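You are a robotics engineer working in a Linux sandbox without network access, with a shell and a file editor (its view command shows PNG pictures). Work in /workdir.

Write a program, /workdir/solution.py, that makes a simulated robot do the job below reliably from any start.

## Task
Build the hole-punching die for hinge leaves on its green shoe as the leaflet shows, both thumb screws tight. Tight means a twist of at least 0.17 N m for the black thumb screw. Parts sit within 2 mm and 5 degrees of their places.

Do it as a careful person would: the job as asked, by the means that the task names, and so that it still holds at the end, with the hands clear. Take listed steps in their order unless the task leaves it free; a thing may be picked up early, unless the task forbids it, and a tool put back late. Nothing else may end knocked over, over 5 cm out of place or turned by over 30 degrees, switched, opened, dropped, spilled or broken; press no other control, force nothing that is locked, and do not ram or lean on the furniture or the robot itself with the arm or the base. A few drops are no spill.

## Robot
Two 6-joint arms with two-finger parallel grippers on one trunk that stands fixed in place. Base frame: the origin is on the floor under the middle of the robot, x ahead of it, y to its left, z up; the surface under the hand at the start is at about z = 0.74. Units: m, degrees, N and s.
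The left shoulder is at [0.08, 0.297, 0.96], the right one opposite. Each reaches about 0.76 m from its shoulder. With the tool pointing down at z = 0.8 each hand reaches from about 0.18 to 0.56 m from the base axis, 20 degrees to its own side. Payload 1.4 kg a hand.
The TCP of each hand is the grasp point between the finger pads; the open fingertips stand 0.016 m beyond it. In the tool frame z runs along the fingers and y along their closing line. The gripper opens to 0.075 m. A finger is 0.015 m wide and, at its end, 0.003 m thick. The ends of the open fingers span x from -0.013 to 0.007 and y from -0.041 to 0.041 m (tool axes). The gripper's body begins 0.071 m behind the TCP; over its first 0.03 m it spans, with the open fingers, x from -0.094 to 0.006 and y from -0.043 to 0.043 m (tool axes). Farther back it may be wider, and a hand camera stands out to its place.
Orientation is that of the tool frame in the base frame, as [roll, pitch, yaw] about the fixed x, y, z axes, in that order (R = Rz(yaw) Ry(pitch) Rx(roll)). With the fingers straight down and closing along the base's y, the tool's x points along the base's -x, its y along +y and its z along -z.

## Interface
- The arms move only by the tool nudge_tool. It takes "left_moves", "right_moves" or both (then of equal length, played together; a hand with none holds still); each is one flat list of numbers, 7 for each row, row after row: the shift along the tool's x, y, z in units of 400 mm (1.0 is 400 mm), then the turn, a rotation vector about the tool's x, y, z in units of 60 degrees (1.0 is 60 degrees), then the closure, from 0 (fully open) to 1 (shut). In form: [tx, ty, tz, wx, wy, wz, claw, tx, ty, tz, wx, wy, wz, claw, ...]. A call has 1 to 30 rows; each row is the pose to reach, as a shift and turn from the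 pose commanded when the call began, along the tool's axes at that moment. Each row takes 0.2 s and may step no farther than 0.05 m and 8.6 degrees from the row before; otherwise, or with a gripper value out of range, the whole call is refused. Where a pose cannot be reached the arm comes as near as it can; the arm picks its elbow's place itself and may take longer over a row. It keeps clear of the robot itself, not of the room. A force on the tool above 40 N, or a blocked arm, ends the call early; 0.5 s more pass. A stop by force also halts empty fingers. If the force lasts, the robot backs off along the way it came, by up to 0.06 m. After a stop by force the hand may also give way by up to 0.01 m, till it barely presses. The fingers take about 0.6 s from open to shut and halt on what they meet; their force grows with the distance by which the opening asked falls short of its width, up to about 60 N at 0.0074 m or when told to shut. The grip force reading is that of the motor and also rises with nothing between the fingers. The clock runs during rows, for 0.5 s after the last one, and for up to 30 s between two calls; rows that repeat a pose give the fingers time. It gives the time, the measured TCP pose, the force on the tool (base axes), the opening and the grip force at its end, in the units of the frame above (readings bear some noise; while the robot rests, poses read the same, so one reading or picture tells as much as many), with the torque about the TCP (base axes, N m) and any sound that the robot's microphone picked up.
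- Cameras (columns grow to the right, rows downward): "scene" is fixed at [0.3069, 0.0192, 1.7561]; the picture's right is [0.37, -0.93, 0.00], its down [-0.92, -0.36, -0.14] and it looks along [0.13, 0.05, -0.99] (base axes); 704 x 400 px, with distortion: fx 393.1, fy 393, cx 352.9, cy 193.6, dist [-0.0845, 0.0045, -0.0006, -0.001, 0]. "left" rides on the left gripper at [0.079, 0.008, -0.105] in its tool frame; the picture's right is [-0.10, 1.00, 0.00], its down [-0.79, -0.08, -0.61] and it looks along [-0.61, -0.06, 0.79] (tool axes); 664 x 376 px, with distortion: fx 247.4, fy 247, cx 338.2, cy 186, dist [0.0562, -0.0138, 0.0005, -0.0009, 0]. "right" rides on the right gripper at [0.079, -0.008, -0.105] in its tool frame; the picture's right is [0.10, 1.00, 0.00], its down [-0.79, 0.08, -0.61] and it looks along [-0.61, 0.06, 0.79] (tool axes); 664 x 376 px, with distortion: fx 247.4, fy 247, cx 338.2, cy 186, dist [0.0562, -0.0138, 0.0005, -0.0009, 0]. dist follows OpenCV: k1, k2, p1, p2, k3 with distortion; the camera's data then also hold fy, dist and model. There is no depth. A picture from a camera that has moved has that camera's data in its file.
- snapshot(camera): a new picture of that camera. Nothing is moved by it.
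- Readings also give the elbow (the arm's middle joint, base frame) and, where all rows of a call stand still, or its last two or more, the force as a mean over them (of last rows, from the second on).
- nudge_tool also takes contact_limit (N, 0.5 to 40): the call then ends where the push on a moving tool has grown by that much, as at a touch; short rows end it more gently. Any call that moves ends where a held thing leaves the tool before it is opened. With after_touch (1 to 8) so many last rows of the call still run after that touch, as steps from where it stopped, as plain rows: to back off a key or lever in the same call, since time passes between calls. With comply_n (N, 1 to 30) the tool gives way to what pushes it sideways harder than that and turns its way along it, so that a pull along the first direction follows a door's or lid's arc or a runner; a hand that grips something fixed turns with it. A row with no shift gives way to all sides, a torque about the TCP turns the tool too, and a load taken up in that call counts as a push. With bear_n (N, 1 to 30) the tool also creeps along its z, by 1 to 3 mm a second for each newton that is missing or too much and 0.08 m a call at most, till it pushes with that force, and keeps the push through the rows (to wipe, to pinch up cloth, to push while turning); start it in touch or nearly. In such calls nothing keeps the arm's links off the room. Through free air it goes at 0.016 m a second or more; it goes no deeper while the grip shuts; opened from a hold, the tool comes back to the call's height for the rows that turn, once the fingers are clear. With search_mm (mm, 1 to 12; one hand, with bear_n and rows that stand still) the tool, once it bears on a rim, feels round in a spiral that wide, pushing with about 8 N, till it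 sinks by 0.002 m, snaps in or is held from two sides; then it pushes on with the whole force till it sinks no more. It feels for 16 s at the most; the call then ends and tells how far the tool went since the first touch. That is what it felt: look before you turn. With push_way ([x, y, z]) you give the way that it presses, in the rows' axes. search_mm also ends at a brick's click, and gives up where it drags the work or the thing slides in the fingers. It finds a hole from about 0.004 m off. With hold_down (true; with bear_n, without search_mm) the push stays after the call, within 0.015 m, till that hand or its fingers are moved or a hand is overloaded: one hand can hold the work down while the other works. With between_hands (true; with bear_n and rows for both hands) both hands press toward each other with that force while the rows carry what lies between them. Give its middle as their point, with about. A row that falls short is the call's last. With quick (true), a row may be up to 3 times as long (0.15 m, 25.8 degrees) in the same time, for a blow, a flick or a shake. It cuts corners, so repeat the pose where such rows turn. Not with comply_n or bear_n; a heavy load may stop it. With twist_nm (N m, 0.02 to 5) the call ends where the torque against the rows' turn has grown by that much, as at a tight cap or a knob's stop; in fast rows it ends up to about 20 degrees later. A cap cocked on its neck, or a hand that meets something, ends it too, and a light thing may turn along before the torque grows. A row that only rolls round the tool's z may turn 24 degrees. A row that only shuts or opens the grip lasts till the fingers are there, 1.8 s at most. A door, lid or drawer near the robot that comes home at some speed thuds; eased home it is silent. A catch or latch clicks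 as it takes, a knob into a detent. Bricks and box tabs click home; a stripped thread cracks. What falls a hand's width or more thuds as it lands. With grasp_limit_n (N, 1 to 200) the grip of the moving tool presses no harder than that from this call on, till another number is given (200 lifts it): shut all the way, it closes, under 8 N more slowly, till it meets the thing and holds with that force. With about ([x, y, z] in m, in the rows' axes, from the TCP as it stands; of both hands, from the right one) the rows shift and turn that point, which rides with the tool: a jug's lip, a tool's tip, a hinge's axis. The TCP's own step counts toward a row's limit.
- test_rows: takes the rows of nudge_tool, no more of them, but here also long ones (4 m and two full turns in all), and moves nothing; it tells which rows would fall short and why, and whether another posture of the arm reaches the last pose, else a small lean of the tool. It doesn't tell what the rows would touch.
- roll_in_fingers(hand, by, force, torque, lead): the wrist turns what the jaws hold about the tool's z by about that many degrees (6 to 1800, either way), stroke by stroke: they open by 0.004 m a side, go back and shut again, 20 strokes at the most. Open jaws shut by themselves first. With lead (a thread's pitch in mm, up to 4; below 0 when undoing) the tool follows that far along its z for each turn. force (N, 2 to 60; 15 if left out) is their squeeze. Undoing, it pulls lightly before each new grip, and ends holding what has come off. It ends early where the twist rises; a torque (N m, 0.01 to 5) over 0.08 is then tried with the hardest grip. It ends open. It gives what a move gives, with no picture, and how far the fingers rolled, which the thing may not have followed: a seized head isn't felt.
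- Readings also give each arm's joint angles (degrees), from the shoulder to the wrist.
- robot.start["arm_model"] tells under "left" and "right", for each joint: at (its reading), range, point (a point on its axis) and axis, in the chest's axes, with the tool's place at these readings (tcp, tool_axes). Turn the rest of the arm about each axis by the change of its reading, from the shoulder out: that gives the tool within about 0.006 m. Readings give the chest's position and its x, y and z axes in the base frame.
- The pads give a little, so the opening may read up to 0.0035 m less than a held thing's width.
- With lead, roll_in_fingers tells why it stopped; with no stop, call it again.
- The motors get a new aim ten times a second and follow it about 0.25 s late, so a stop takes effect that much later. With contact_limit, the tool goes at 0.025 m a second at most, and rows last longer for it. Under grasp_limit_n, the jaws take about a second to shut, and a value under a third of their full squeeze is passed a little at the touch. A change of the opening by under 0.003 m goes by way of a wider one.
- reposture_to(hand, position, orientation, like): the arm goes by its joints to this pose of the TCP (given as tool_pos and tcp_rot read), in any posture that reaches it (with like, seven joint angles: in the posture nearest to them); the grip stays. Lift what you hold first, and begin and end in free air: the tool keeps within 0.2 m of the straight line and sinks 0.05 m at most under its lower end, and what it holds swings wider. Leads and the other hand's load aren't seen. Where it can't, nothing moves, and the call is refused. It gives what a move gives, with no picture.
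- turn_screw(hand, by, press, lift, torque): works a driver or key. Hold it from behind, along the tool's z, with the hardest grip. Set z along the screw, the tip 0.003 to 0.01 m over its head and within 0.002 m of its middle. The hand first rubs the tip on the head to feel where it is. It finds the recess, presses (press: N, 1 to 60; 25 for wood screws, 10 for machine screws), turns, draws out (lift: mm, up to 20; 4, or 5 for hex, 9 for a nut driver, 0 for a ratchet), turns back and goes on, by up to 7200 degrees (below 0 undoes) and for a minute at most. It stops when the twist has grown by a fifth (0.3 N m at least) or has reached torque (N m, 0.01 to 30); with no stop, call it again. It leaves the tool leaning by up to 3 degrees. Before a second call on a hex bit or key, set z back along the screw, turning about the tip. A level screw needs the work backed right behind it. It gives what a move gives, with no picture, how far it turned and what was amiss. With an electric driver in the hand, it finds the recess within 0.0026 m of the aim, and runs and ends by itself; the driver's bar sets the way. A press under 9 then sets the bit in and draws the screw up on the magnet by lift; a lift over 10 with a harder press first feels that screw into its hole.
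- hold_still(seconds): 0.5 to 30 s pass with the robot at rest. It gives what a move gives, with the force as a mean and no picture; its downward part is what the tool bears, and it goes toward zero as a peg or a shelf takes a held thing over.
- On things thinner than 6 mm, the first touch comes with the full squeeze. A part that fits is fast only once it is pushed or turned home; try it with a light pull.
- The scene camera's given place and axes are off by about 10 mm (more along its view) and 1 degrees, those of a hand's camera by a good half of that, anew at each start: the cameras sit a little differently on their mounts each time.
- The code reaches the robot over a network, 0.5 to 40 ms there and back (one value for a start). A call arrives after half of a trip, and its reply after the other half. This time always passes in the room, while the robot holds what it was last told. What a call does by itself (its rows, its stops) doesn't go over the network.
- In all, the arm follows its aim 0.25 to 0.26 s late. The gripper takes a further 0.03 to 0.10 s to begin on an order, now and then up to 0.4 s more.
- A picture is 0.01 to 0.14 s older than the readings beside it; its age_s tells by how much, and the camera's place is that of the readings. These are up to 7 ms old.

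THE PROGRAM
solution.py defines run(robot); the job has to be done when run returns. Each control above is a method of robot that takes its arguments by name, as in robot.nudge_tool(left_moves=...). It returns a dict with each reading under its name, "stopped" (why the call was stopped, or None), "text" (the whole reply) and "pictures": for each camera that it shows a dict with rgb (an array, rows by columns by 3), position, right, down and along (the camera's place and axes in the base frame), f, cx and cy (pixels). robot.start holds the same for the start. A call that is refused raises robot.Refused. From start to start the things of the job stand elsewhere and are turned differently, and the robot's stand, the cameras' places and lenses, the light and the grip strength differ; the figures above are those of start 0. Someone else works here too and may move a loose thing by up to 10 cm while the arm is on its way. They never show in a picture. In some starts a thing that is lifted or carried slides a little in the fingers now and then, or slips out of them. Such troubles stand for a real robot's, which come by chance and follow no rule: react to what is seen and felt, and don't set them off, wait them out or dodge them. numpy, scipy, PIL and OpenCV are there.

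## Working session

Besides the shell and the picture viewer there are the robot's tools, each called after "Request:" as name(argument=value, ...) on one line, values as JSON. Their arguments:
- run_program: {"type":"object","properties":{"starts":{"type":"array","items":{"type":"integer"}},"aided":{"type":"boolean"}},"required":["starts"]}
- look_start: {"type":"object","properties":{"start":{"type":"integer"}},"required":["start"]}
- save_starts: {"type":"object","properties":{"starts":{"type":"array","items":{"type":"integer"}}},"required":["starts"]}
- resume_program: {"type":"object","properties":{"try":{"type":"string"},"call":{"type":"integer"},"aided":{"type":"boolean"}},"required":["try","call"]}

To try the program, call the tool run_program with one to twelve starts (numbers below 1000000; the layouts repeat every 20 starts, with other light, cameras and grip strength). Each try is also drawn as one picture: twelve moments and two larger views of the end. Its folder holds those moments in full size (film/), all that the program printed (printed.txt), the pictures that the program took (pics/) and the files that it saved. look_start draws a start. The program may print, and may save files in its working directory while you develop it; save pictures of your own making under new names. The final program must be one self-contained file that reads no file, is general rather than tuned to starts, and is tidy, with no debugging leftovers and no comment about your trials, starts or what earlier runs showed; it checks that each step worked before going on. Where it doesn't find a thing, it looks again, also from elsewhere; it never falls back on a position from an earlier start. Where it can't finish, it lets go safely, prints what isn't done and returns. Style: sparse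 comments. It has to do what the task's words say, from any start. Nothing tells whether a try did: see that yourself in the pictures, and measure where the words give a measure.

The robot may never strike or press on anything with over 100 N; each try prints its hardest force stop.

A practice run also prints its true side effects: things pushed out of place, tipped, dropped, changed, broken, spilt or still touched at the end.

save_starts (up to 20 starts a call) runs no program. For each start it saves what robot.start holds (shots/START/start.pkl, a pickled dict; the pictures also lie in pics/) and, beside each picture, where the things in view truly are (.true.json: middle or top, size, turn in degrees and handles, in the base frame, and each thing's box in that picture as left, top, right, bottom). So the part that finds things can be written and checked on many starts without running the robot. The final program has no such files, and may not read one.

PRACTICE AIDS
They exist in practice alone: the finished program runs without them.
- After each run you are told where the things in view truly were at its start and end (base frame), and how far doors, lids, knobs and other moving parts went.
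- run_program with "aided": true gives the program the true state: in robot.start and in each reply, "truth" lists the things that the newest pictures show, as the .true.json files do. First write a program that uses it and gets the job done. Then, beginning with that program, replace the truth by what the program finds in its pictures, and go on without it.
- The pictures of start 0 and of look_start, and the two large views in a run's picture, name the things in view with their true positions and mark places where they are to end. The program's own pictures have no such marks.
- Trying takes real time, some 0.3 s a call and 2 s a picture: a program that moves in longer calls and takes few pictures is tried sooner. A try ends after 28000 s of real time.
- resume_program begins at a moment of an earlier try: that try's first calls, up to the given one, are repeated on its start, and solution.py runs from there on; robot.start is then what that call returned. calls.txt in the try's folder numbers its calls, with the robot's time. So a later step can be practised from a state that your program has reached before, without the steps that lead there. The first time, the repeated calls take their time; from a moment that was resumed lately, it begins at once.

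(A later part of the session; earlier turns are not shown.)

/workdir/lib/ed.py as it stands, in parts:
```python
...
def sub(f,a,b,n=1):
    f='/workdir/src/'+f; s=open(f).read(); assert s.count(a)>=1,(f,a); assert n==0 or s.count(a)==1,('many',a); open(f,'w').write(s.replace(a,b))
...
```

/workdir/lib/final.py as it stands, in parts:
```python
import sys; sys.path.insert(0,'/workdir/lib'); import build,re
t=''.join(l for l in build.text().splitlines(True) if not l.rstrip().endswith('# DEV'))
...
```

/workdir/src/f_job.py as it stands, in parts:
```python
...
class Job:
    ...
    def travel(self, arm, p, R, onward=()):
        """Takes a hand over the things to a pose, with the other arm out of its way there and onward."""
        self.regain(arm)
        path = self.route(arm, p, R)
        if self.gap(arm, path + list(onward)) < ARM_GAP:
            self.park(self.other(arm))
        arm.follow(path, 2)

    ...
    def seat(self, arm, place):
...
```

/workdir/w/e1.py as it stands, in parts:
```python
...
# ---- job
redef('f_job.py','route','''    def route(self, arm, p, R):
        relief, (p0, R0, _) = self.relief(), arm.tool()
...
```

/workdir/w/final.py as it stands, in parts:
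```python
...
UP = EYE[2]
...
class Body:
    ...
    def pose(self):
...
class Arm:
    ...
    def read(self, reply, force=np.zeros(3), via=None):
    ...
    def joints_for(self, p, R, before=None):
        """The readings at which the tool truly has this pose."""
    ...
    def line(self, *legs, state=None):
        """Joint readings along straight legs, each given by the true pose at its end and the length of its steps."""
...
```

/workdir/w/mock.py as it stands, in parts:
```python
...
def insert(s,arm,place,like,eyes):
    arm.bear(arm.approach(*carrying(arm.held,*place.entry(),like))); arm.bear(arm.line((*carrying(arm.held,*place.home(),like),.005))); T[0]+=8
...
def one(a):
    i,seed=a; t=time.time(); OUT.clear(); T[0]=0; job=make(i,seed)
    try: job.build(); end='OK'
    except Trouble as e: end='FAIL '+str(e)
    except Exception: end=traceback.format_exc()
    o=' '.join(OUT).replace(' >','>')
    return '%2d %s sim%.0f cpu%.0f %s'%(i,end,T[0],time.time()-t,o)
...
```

```bash
cd /workdir; cat src/d_find.py; sed -n 1,95p src/a_geo.py
```

```text
# ---------------------------------------------------------------- finding things

# The two colour differences of each kind, and how far they stray.
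COLOURS = {'shoe': (-33, 6, 12), 'rack': (8, 19, 12), 'tray': (8, 19, 12), 'leaflet': (-4, 0, 12), 'bush': (13, 50, 20),
           'spring': (62, 32, 25), 'top plate': (-30, -52, 20), 'die plate': (-7, -8, 8), 'punch plate': (-4, 0, 9),
           'screw': (-6, -7, 9), 'punch': (-4, 0, 15), 'dowel': (0, 6, 20), 'pillar': (0, 6, 20)}
SPOTS = {'shoe': corners((-25, 25), (-60, 60), (0,)), 'rack': corners((-40, 25), (-60, 50), (0,)),
         'tray': corners((-100, 0, 100), (-85, 85), (-12,)), 'leaflet': corners((5,), (-30, 0, 30), (9.4,))}
RACK_DEPTH = .015
TABLE_EDGE = .17
SURE, FAIR, LIKELY = .46, .36, .3


def holes_for(shape):
    """Where the foot of a part stands in each hole of the rack that takes it."""
    return [np.array([x * MM, y * MM, -RACK_DEPTH]) for x, y, r in RACK_HOLES if 0 < r * MM - shape.shaft < 1.1 * MM and shape.height > .03]


def colour_match(kind, pixels):
    red, yellow, spread = COLOURS[kind]
    bright = pixels[..., 0] > 490 if kind == 'leaflet' else 1
    return bright * np.exp(-((pixels[..., 1] - red) ** 2 + (pixels[..., 2] - yellow) ** 2) / (2 * spread ** 2))


def colour_spots(kind):
    shape = SHAPES[kind]
    if kind in SPOTS:
        return SPOTS[kind] * MM
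    if shape.round:
        return np.outer([.3, .55, .8], UP) * shape.height
    return corners((-.3, .3), (-.35, 0, .35), (1,)) * [shape.width, shape.length, shape.height]


class Search:
    """Looks for things in several views at once, leaving out what the known things explain.

    A round part that does not stand upright is believed only if the views are close.
    """

    def __init__(self, world, views, middle=(.5, 0), half=(.32, .6), close=False):
        self.world, self.views, self.close = world, views, close
        self.middle, self.half = np.array(middle[:2]), np.array(half)
        self.leads = []
        self.refresh()

    def refresh(self):
        self.fields, self.masks = {}, {}
        placed = self.world.lying()
        self.relief = Relief([b for b in placed if not b.shape.round])
        for view in self.views:
            mask = view.inside(np.indices(view.size[::-1], np.int16)[::-1].transpose(1, 2, 0)).astype(np.uint8)
            known = [(s, *b.pose()[:2]) for b in placed if b.kind not in FIXTURES for s in b.shape.solids]
            for solid, p, R in view.fingers + known:
                C = (solid.points @ R.T + p - view.p) @ view.R
                if C[:, 2].min() > .01:
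                    hull = cv2.convexHull(view.pixel(C).round().astype(np.int32))
                    cv2.fillConvexPoly(mask, hull, 0)
                    cv2.polylines(mask, [hull], True, 0, 3)
            for body in placed:
                if body.kind in FIXTURES:
                    lines = body.shape.lines
                    ends = (lines[:, None, :3] + lines[:, None, 3:] * [[-.5], [.5]]) @ body.R.T + body.p
                    ends = ends[((ends - view.p) @ view.R[:, 2] > .03).all(1)]
                    cv2.polylines(mask, list(view.project(ends).round().astype(np.int32)), False, 0, 2)
            self.masks[view] = Field(mask[..., None].astype(np.float32), 1)

    def field(self, view, blur):
        if (view, blur) not in self.fields:
            mask = self.masks[view].values()
            edges = cv2.GaussianBlur(view.edge_field(.6).values() * mask, (0, 0), blur) * (blur ** 2 + 1) ** .5
            self.fields[view, blur] = Field(np.dstack([edges, mask]), 2.54)
        return self.fields[view, blur]

    def worth(self, view, P, size):
        """How much a view tells about things of this size at P."""
        C = (P - view.p) @ view.R
        distance = norm(C, axis=-1)
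        near = (abs(view.pixel(C) - view.centre) < view.size / 2 + (250 * size / distance)[..., None]).all(-1)
        return np.minimum((.25 + size) / distance, 1.3) ** 2 * (near & (C[..., 2] > .03) & (distance < .56 + size))

    def colour(self, kind, P, R):
        spots = P[:, None] + colour_spots(kind) @ R.transpose(0, 2, 1)
        total, weight = np.zeros(len(P)), np.full(len(P), .1)
        for view in self.views:
            w = self.worth(view, P, SHAPES[kind].reach)
            k = np.flatnonzero(w)
            uv = view.project(spots[k])
            seen = self.masks[view].at(uv)[..., 0] * w[k, None]
            total[k] += (seen * colour_match(kind, view.image.at(uv))).mean(1)
            weight[k] += seen.mean(1)
        return total / weight

    def edges(self, kind, P, R, blur):
        """How well the views bear out the outline at each of these poses."""
        shape = SHAPES[kind]
        total, weight = np.zeros(len(P)), np.full(len(P), min(.7, .15 * len(self.views)))
        floor = np.minimum(self.relief.height(P), P[:, 2] + RACK_DEPTH + 3 * MM) if shape.round else None
        for view in self.views:
            w = self.worth(view, P, shape.reach)
            k = np.flatnonzero(w)
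            if not len(k):
                continue
            lines, shown, spin = shape.sketch(apply(R[k].transpose(0, 2, 1), view.p - P[k]))
            to_camera = (view.R.T @ R[k] @ yawed(spin / DEG)).transpose(0, 2, 1).astype(np.float32)
            C = lines[..., :3] @ to_camera + ((P[k] - view.p) @ view.R).astype(np.float32)[:, None]
            step = lines[..., 3:] @ to_camera
            if shape.round:
                shown = lines[..., 2] * R[k, 2, 2, None] > (floor[k] - P[k, 2] - 2 * MM)[:, None] - 9 * (R[k, 2, 2, None] < .95)
            tx, ty = (step[..., i] - C[..., i] / np.maximum(C[..., 2], .01) * step[..., 2] for i in (0, 1))
            length = np.hypot(tx, ty) + 1e-9
            field = self.field(view, blur).at(view.pixel(C))
            seen = field[..., 2] * shown * (C[..., 2] > .02) * length
            scale = w[k] / ((length * shown).sum(1) + 1e-9)
            total[k] += scale * (seen * (field[..., 0] * (ty * ty - tx * tx) - field[..., 1] * 2 * tx * ty) / length ** 2).sum(1)
            weight[k] += scale * seen.sum(1)
        return total / weight

    def score(self, kind, P, R, blur):
        """Edges and colour together. A lying part does not count where its edges run on to both sides."""
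        edges, shape = self.edges(kind, P, R, blur), SHAPES[kind]
        if shape.round and (abs(R[:, 2, 2]) < .5).any():
            ahead = R[..., 2] * [1, 1, 0] * shape.height * (abs(R[:, 2, 2, None]) < .5)
            beyond = np.minimum(self.edges(kind, P + ahead, R, blur), self.edges(kind, P - ahead, R, blur))
            edges -= np.maximum(beyond, 0) * ahead.any(1)
        return edges * (.4 + .6 * np.minimum(1.5 * self.colour(kind, P, R), 1))

    def grid(self, step):
        x, y = (np.arange(m - h, m + h, step) for m, h in zip(self.middle, self.half))
        x = x[x > TABLE_EDGE]
        P = np.stack(np.broadcast_arrays(x[:, None], y, 0), -1).reshape(-1, 3)
        P[:, 2] = self.relief.height(P)
        return P

    def cluttered(self, step, count, heights):
        """The places on the table and the flat things over which most unexplained edges show."""
        P = self.grid(step)
        for leaflet in self.world.all('leaflet'):
            P = P[leaflet.shape.solids[0].distance((P - leaflet.p) @ leaflet.R) > 4 * MM]
        total, weight = np.zeros(len(P)), np.full(len(P), .2)
        for view in self.views:
            mask = self.masks[view].values()[..., 0]
            clutter = cv2.GaussianBlur(norm(view.edge_field(.6).values(), axis=2) * mask, (0, 0), 4)
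            w = self.worth(view, P, .02)
            k = np.flatnonzero(w)
            found = Field(np.dstack([np.sqrt(clutter), mask]), 1).at(view.project(P[k, None] + np.outer(heights, UP)))
            total[k] += w[k] * found.prod(2).mean(1)
            weight[k] += w[k] * found[..., 1].mean(1)
        return P[np.argsort(-total / weight)[:count]]

    def climb(self, kind, P, R, shift, turn, blurs):
        """Improves poses by trial, shifting them and turning them about their middles. Returns them as finds, best first."""
        random, centre, count = self.world.random, SHAPES[kind].centre, 40
        for i, blur in enumerate(blurs):
            noise = random.normal(size=(len(P), count, 6)) * .7 ** i * (random.random((len(P), count, 6)) < .6)
            noise[:, 0] = 0
            turns = Rotation.from_rotvec((noise[..., 3:] * turn * DEG).reshape(-1, 3)).as_matrix()
            Rs = R.repeat(count, 0) @ turns
            Ps = ((P + R @ centre)[:, None] + noise[..., :3] * shift * MM).reshape(-1, 3) - Rs @ centre
            scores = self.edges(kind, Ps, Rs, blur).reshape(-1, count)
            best = scores.argmax(1) + count * np.arange(len(P))
            P, R = Ps[best], Rs[best]
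        return sorted(zip(self.score(kind, P, R, 1), [kind] * len(P), P, R), key=lambda found: -found[0])

    def best(self, kind, P, R, shift, turn, blurs, count, likeness=.2):
        """The few best poses, after improving those that stand out among the given ones."""
        if len(P):
            colour = self.colour(kind, P, R)
            P, R = P[colour > likeness], R[colour > likeness]
        if not len(P):
            return []
        scores = np.concatenate([self.score(kind, P[i:i + 1000], R[i:i + 1000], blurs[0]) for i in range(0, len(P), 1000)])
        middles, chosen = P + R @ SHAPES[kind].centre, []
        while len(chosen) < count and scores.max() > .03:
            chosen.append(scores.argmax())
            scores[norm(middles - middles[chosen[-1]], axis=1) < .014] = 0
        return self.climb(kind, P[chosen], R[chosen], shift, turn, blurs) if chosen else []

    def fixture(self, kind, yaws):
        P, R = self.grid(10 * MM) * [1, 1, 0] + FIXTURES[kind] * UP, yawed(np.mean(yaws))
        P = P[self.relief.height(P[:, None] + colour_spots(kind) @ R.T).max(1) < TABLE + MM]
        P = P[self.colour(kind, P, np.tile(R, (len(P), 1, 1))) > (.3 if len(yaws) > 1 else 0)]
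        P, R = P.repeat(len(yaws), 0), np.tile(yawed(yaws), (len(P), 1, 1))
        return self.best(kind, P, R, [5, 8, 0], [0, 0, 2], (4, 4, 4, 2, 2, 2, 1, 1), 8, .05)

    def resting(self, kind, places, turns):
        """Poses with each of the turns and the middle over each of the places."""
        return (places[:, None] + SHAPES[kind].resting(turns)).reshape(-1, 3), np.tile(turns, (len(places), 1, 1))

    def plate(self, kind, everywhere):
        places = self.grid(8 * MM)
        places[:, 2] = self.relief.height(places, .04)
        places = places[places[:, 2] < .8]
        if not everywhere:
            places = places[abs(places[:, 2] - FIXTURES['tray']) < 2 * MM]
        places = places[self.colour(kind, *self.resting(kind, places, EYE[None])) > .1]
        turns = yawed(np.arange(0, 180, 7.5) if everywhere else np.arange(-15, 16, 5))
        free = everywhere * np.array([4, 7])
        return self.best(kind, *self.resting(kind, places, turns), [4, 4, 4 * everywhere], [*free, 3],
                         (4, 4, 4, 2, 2, 2, 2, 1, 1, 1), 8)

    def standing(self, kind, places):
        return self.best(kind, *self.resting(kind, places, EYE[None]), [1.5, 1.5, .5], [1, 1, 0], (2, 2, 1, 1, 1), 12)

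    def in_rack(self, kind):
        P = np.array([rack.point(*hole) for rack in self.world.all('rack') for hole in holes_for(SHAPES[kind])])
        P = P[(abs(P[:, :2] - self.middle) < self.half).all(1)]
        return self.best(kind, P, np.tile(EYE, (len(P), 1, 1)), [.7, .7, 0], [2, 2, 0], (2, 1, 1), 9)

    def fallen(self, kind, places):
        headings = np.arange(0, 180 if SHAPES[kind].even else 360, 15)
        P, R = SHAPES[kind].laid(self.relief, places.repeat(len(headings), 0), np.tile(headings, len(places)))
        level = abs(R[:, 2, 2]) < .5
        return self.best(kind, P[level], R[level], [2.5, 2.5, 0], [7, 0, 0], (3, 3, 2, 2, 2, 1, 1, 1), 12)

    def on_its_head(self, kind, places):
        return self.best(kind, *self.resting(kind, places, turned(1, [180])), [2.5, 2.5, 0], 0, (2, 2, 1, 1, 1), 6)

    def rethink(self, kind, p, R):
        """The best of the poses that are easily taken for one another: a plate rolled, a lying part slid or reversed."""
        shape, blurs = SHAPES[kind], (2, 2, 2, 1, 1, 1)
        if not shape.round:
            turns = R @ turned(1, np.arange(-28, 29, 7))
            return self.climb(kind, p + (R - turns) @ shape.centre, turns, 2, [1.5, 4, 1], blurs)[0][2:]
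        if abs(R[2, 2]) > .7:
            return p, R
        middles = p + R @ shape.centre + np.outer(np.tile(np.arange(-12, 13, 3), 2) * MM, R[:, 2])
        poses = shape.laid(self.relief, middles, bearing(R[:, 2]) + np.repeat([0, 180], 9))
        return self.climb(kind, *poses, [1, 1, 0], [3, 0, 0], blurs[2:])[0][2:]

    def adopt(self, found, wanted, least, sure):
        """Takes the surest finds into the world while their kind is wanted. Less sure ones are noted as leads."""
        world, tried = self.world, []
        for score, kind, p, R in found:
            if score > least and world.has_room(SHAPES[kind], p + R @ SHAPES[kind].centre):
                value, p, R = world.trial(kind, *self.rethink(kind, p, R), self.views)
                middle = p + R @ SHAPES[kind].centre
                value += .3 * max(score - .35, 0) * (abs(R[2, 2]) < .7) - .04 * world.doubted(kind, middle)
                tried.append((value, kind, middle, p, R))
        for value, kind, middle, p, R in sorted(tried, key=lambda find: -find[0]):
            if value > LIKELY and world.has_room(SHAPES[kind], middle):
                dev('tried', kind, middle, lean(R[:, 2]), value, value > sure and kind in wanted)  # DEV
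                if value > sure and kind in wanted and (self.close or R[2, 2] > .7):
                    world.suppose(kind, p, R)
                    wanted.remove(kind)
                    self.refresh()
                else:
                    self.leads.append((value, kind, middle))

    def parts(self, wanted, sure):
        """Finds what it can of the wanted kinds, and strikes those from the list."""
        for everywhere in (False, True):
            for kind in [k for k in wanted if not SHAPES[k].round and (everywhere or k != 'top plate')]:
                self.adopt(self.plate(kind, everywhere)[:3], wanted, .35, sure)
        self.adopt([f for k in sorted({'pillar', 'dowel'} & set(wanted)) for f in self.in_rack(k)], wanted, .05, min(sure, .41))
        for bar in (sure + .07, sure):
            kinds = sorted({k for k in wanted if SHAPES[k].round})
            places = self.cluttered(3 * MM, 9000, (.008, .018, .036))
            found = [f for k in kinds for f in self.standing(k, places)[:wanted.count(k) + 4]]
            if bar == sure:
                places = self.cluttered(5 * MM, 800, (.006,))
                found += [f for k in kinds for f in self.fallen(k, places)[:5]]
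                found += [f for k in kinds if not SHAPES[k].even for f in self.on_its_head(k, places)[:2]]
            self.adopt(found, wanted, .12, bar)
"""Builds the hole-punching die: dowels, die plate, bushes, pillars, springs, punch plate, punches, top plate, screws.

One Kalman filter holds the errors of both arms and the poses of all things. It is fed by fitting the things'
edges to the pictures of the hand cameras. Lengths are in m, joint angles in degrees.
"""
import cv2
import numpy as np
from scipy.spatial import ConvexHull
from scipy.spatial.transform import Rotation

MM = 1e-3
DEG = np.pi / 180
EYE = np.eye(3)
UP = EYE[2]
TABLE = 0.74
norm = np.linalg.norm


# ---------------------------------------------------------------- geometry

def skew(v):
    return np.array([[0, -v[2], v[1]], [v[2], 0, -v[0]], [-v[1], v[0], 0]])


def cross(a, b):
    return np.stack([a[..., 1] * b[..., 2] - a[..., 2] * b[..., 1], a[..., 2] * b[..., 0] - a[..., 0] * b[..., 2],
                     a[..., 0] * b[..., 1] - a[..., 1] * b[..., 0]], -1)


def unit(v):
    return v / (norm(v, axis=-1, keepdims=True) + 1e-12)


def rot(v):
    return cv2.Rodrigues(np.asarray(v, float))[0]


def apply(R, v):
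    return (R @ np.asarray(v)[..., None])[..., 0]


def rotvec(R):
    return Rotation.from_matrix(R).as_rotvec()


def turned(axis, degrees):
    """Turns about the x, y or z axis (0, 1, 2) by one angle or by a stack of them."""
    a = np.asarray(degrees)[..., None, None] * DEG
    K = skew(EYE[axis])
    return EYE + np.sin(a) * K + (1 - np.cos(a)) * (K @ K)


def yawed(degrees):
    return turned(2, degrees)


def bearing(v):
    return np.arctan2(v[..., 1], v[..., 0]) / DEG


def lean(v):
    """The angle between a direction and straight up."""
    return np.arccos(np.clip(v[..., 2], -1, 1)) / DEG


def wrap(angle, period=360):
    return (angle + period / 2) % period - period / 2


def swing(a, b):
    """The shortest rotation vector that turns direction a into b."""
    axis = cross(a, b)
    return unit(axis) * np.arctan2(norm(axis), a @ b)


def lever(r):
    """Carries a twist (shift, turn) over to the point that lies r farther on."""
    A = np.eye(6)
    A[:3, 3:] = -skew(r)
    return A


def twice(R):
    return np.kron(np.eye(2), R)


def tool_axes(heading, tilt):
    """Fingers down, then swung by tilt toward heading; they close on a level line."""
    return yawed(heading) @ turned(1, -tilt) @ np.diag([-1., 1, -1])


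# ---------------------------------------------------------------- kinematics

JOINT_LOW = np.array([-148, -88, 24, -88, 2, -118.])
JOINT_HIGH = np.array([173, 118, 175, 88, 178, 118.])
```

```bash
cd /workdir/w; cat > t4.py <<'E'
from mock import *
old=Job.tighten
def tighten(s,screw):
    try: old(s,screw)
    except Trouble:
        print(''.join(traceback.format_exc().split('\n')[k]+'\n' for k in range(1,len(traceback.format_exc().split('\n'))) if 'File' in traceback.format_exc().split('\n')[k-1] )); print([(b.p,b.R[:,2],b.seat and b.seat.point) for b in s.world.all('screw')],[a.state.q for a in s.arms]); raise
Job.tighten=tighten
print(one((9,0)))
E
FLIP="screw punch" timeout 400 python t4.py | cut -c1-260 | head -40
```

```text
    try: old(s,screw)
    self.travel(arm, p + .02 * UP, R, arm.line(*poses())[::4])
    state = self.joints_for(p0 + (p - p0) * t, R0 @ rot(w * t), state)
    raise Trouble('a pose is out of reach')

[(array([ 0.505, -0.021,  0.818]), array([0., 0., 1.]), array([ 0.   , -0.046,  0.056])), (array([0.505, 0.071, 0.818]), array([-0., -0.,  1.]), array([0.   , 0.046, 0.056]))] [array([ 17.376,  40.652,  68.411,  35.291,  65.802, -31.816]), array([13.028, 66.43
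    try: old(s,screw)
    self.travel(arm, p + .02 * UP, R, arm.line(*poses())[::4])
    state = self.joints_for(p0 + (p - p0) * t, R0 @ rot(w * t), state)
    raise Trouble('a pose is out of reach')

[(array([ 0.505, -0.021,  0.818]), array([0., 0., 1.]), array([ 0.   , -0.046,  0.056])), (array([0.505, 0.071, 0.818]), array([-0., -0.,  1.]), array([0.   , 0.046, 0.056]))] [array([ 17.376,  40.652,  68.411,  35.291,  65.802, -31.816]), array([13.028, 66.43
    try: old(s,screw)
    self.travel(arm, p + .02 * UP, R, arm.line(*poses())[::4])
    state = self.joints_for(p0 + (p - p0) * t, R0 @ rot(w * t), state)
    raise Trouble('a pose is out of reach')

[(array([ 0.505, -0.021,  0.818]), array([0., 0., 1.]), array([ 0.   , -0.046,  0.056])), (array([0.505, 0.071, 0.818]), array([-0., -0.,  1.]), array([0.   , 0.046, 0.056]))] [array([ 17.376,  40.652,  68.411,  35.291,  65.802, -31.816]), array([13.028, 66.43
    try: old(s,screw)
    self.travel(arm, p + .02 * UP, R, arm.line(*poses())[::4])
    state = self.joints_for(p0 + (p - p0) * t, R0 @ rot(w * t), state)
    raise Trouble('a pose is out of reach')

[(array([ 0.505, -0.021,  0.818]), array([0., 0., 1.]), array([ 0.   , -0.046,  0.056])), (array([0.505, 0.071, 0.818]), array([-0., -0.,  1.]), array([0.   , 0.046, 0.056]))] [array([ 17.376,  40.652,  68.411,  35.291,  65.802, -31.816]), array([13.028, 66.43
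    try: old(s,screw)
    self.travel(arm, p + .02 * UP, R, arm.line(*poses())[::4])
    state = self.joints_for(p0 + (p - p0) * t, R0 @ rot(w * t), state)
    raise Trouble('a pose is out of reach')

[(array([ 0.505, -0.021,  0.818]), array([0., 0., 1.]), array([ 0.   , -0.046,  0.056])), (array([0.505, 0.071, 0.818]), array([-0., -0.,  1.]), array([0.   , 0.046, 0.056]))] [array([ 17.376,  40.652,  68.411,  35.291,  65.802, -31.816]), array([13.028, 66.43
    try: old(s,screw)
    self.travel(arm, p + .02 * UP, R, arm.line(*poses())[::4])
    state = self.joints_for(p0 + (p - p0) * t, R0 @ rot(w * t), state)
    raise Trouble('a pose is out of reach')

[(array([ 0.505, -0.021,  0.818]), array([0., 0., 1.]), array([ 0.   , -0.046,  0.056])), (array([0.505, 0.071, 0.818]), array([-0., -0.,  1.]), array([0.   , 0.046, 0.056]))] [array([ 17.376,  40.652,  68.411,  35.291,  65.802, -31.816]), array([13.028, 66.43
    try: old(s,screw)
    self.travel(arm, p + .02 * UP, R, arm.line(*poses())[::4])
    state = self.joints_for(p0 + (p - p0) * t, R0 @ rot(w * t), state)
    raise Trouble('a pose is out of reach')
```

```bash
cd /workdir; python - <<'E'
import sys; sys.path.insert(0,'/workdir/lib')
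from ed import *
sub('f_job.py',"self.travel(arm, p + .02 * UP, R, arm.line(*poses())[::4])","self.travel(arm, p + .02 * UP, R, [arm.joints_for(*pose[:2]).q for pose in poses()[::3]])")
E
grep -n "arm.line(\|\.line(" src/f_job.py | cut -c1-170; cd w; FLIP="screw" timeout 400 python mock.py 9 0; cd ..; cp -r src w/src_031; python lib/final.py; python -c "import ast;ast.parse(open('w/final.py').read())"
```

```text
159:                arm.follow(arm.line((top, R, .015)), 0)
170:            arm.follow(arm.line((p + best, R, .015)), 0)
177:        path = arm.line((top, R0, .02), (*start, .01)) + crossing(arm, relief, start, goal, gap)
178:        return path + arm.line((p, R, .02), state=arm.joints_for(*goal))
198:        arm.follow(arm.line((raised(arm, self.relief(), p, R), R, .012)), 2)
483:                    arm.bear(arm.line((*pose(place.home()[0], -3 * MM), 5 * MM)), 1.5)
586:            arm.bear(arm.line(*poses()[end - STROKE:end]))
590:            arm.follow(arm.line(*poses()[end - 1::-1]), 2)
611:            arm.bear(arm.line(*poses[end - STROKE:end]), 3)
778:        arm.bear(arm.line((p + min(depth - 3 * MM, 0) * UP, R, 6 * MM)))
 9 OK sim839 cpu59 doL:1>0 doL:2>1 diPR:9>1 buL:3>0 buL:3>1 buR:4>0 piL:1>0 piL:2>1 spL:1>0 spL:2>1 puPR:6>2 puL:4>0 puL:4>1 puL:7>2 toPL:6>2 scL:3>0 !it cannot be reached !it cannot be reached scR:253>1000 !there is no place for the screw as it is held>1008 dropped102 scR:11>7 swingR:12/8 swingL:12/8
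 0 OK sim822 cpu60 doL:1>0 doL:2>1 diPR:9>1 buL:3>0 buL:5>1 buL:6>1 piL:1>0 piL:2>1 spL:1>0 spL:2>1 puPR:6>2 puL:4>0 puL:4>1 puL:4>0 toPR:4>2 scL:2>0 !it cannot be reached !it cannot be reached scL:252>1000 !there is no place for the screw as it is held>1008 dropped102 scL:11>5 swingR:12/8 swingL:12/8
2541 lines
```

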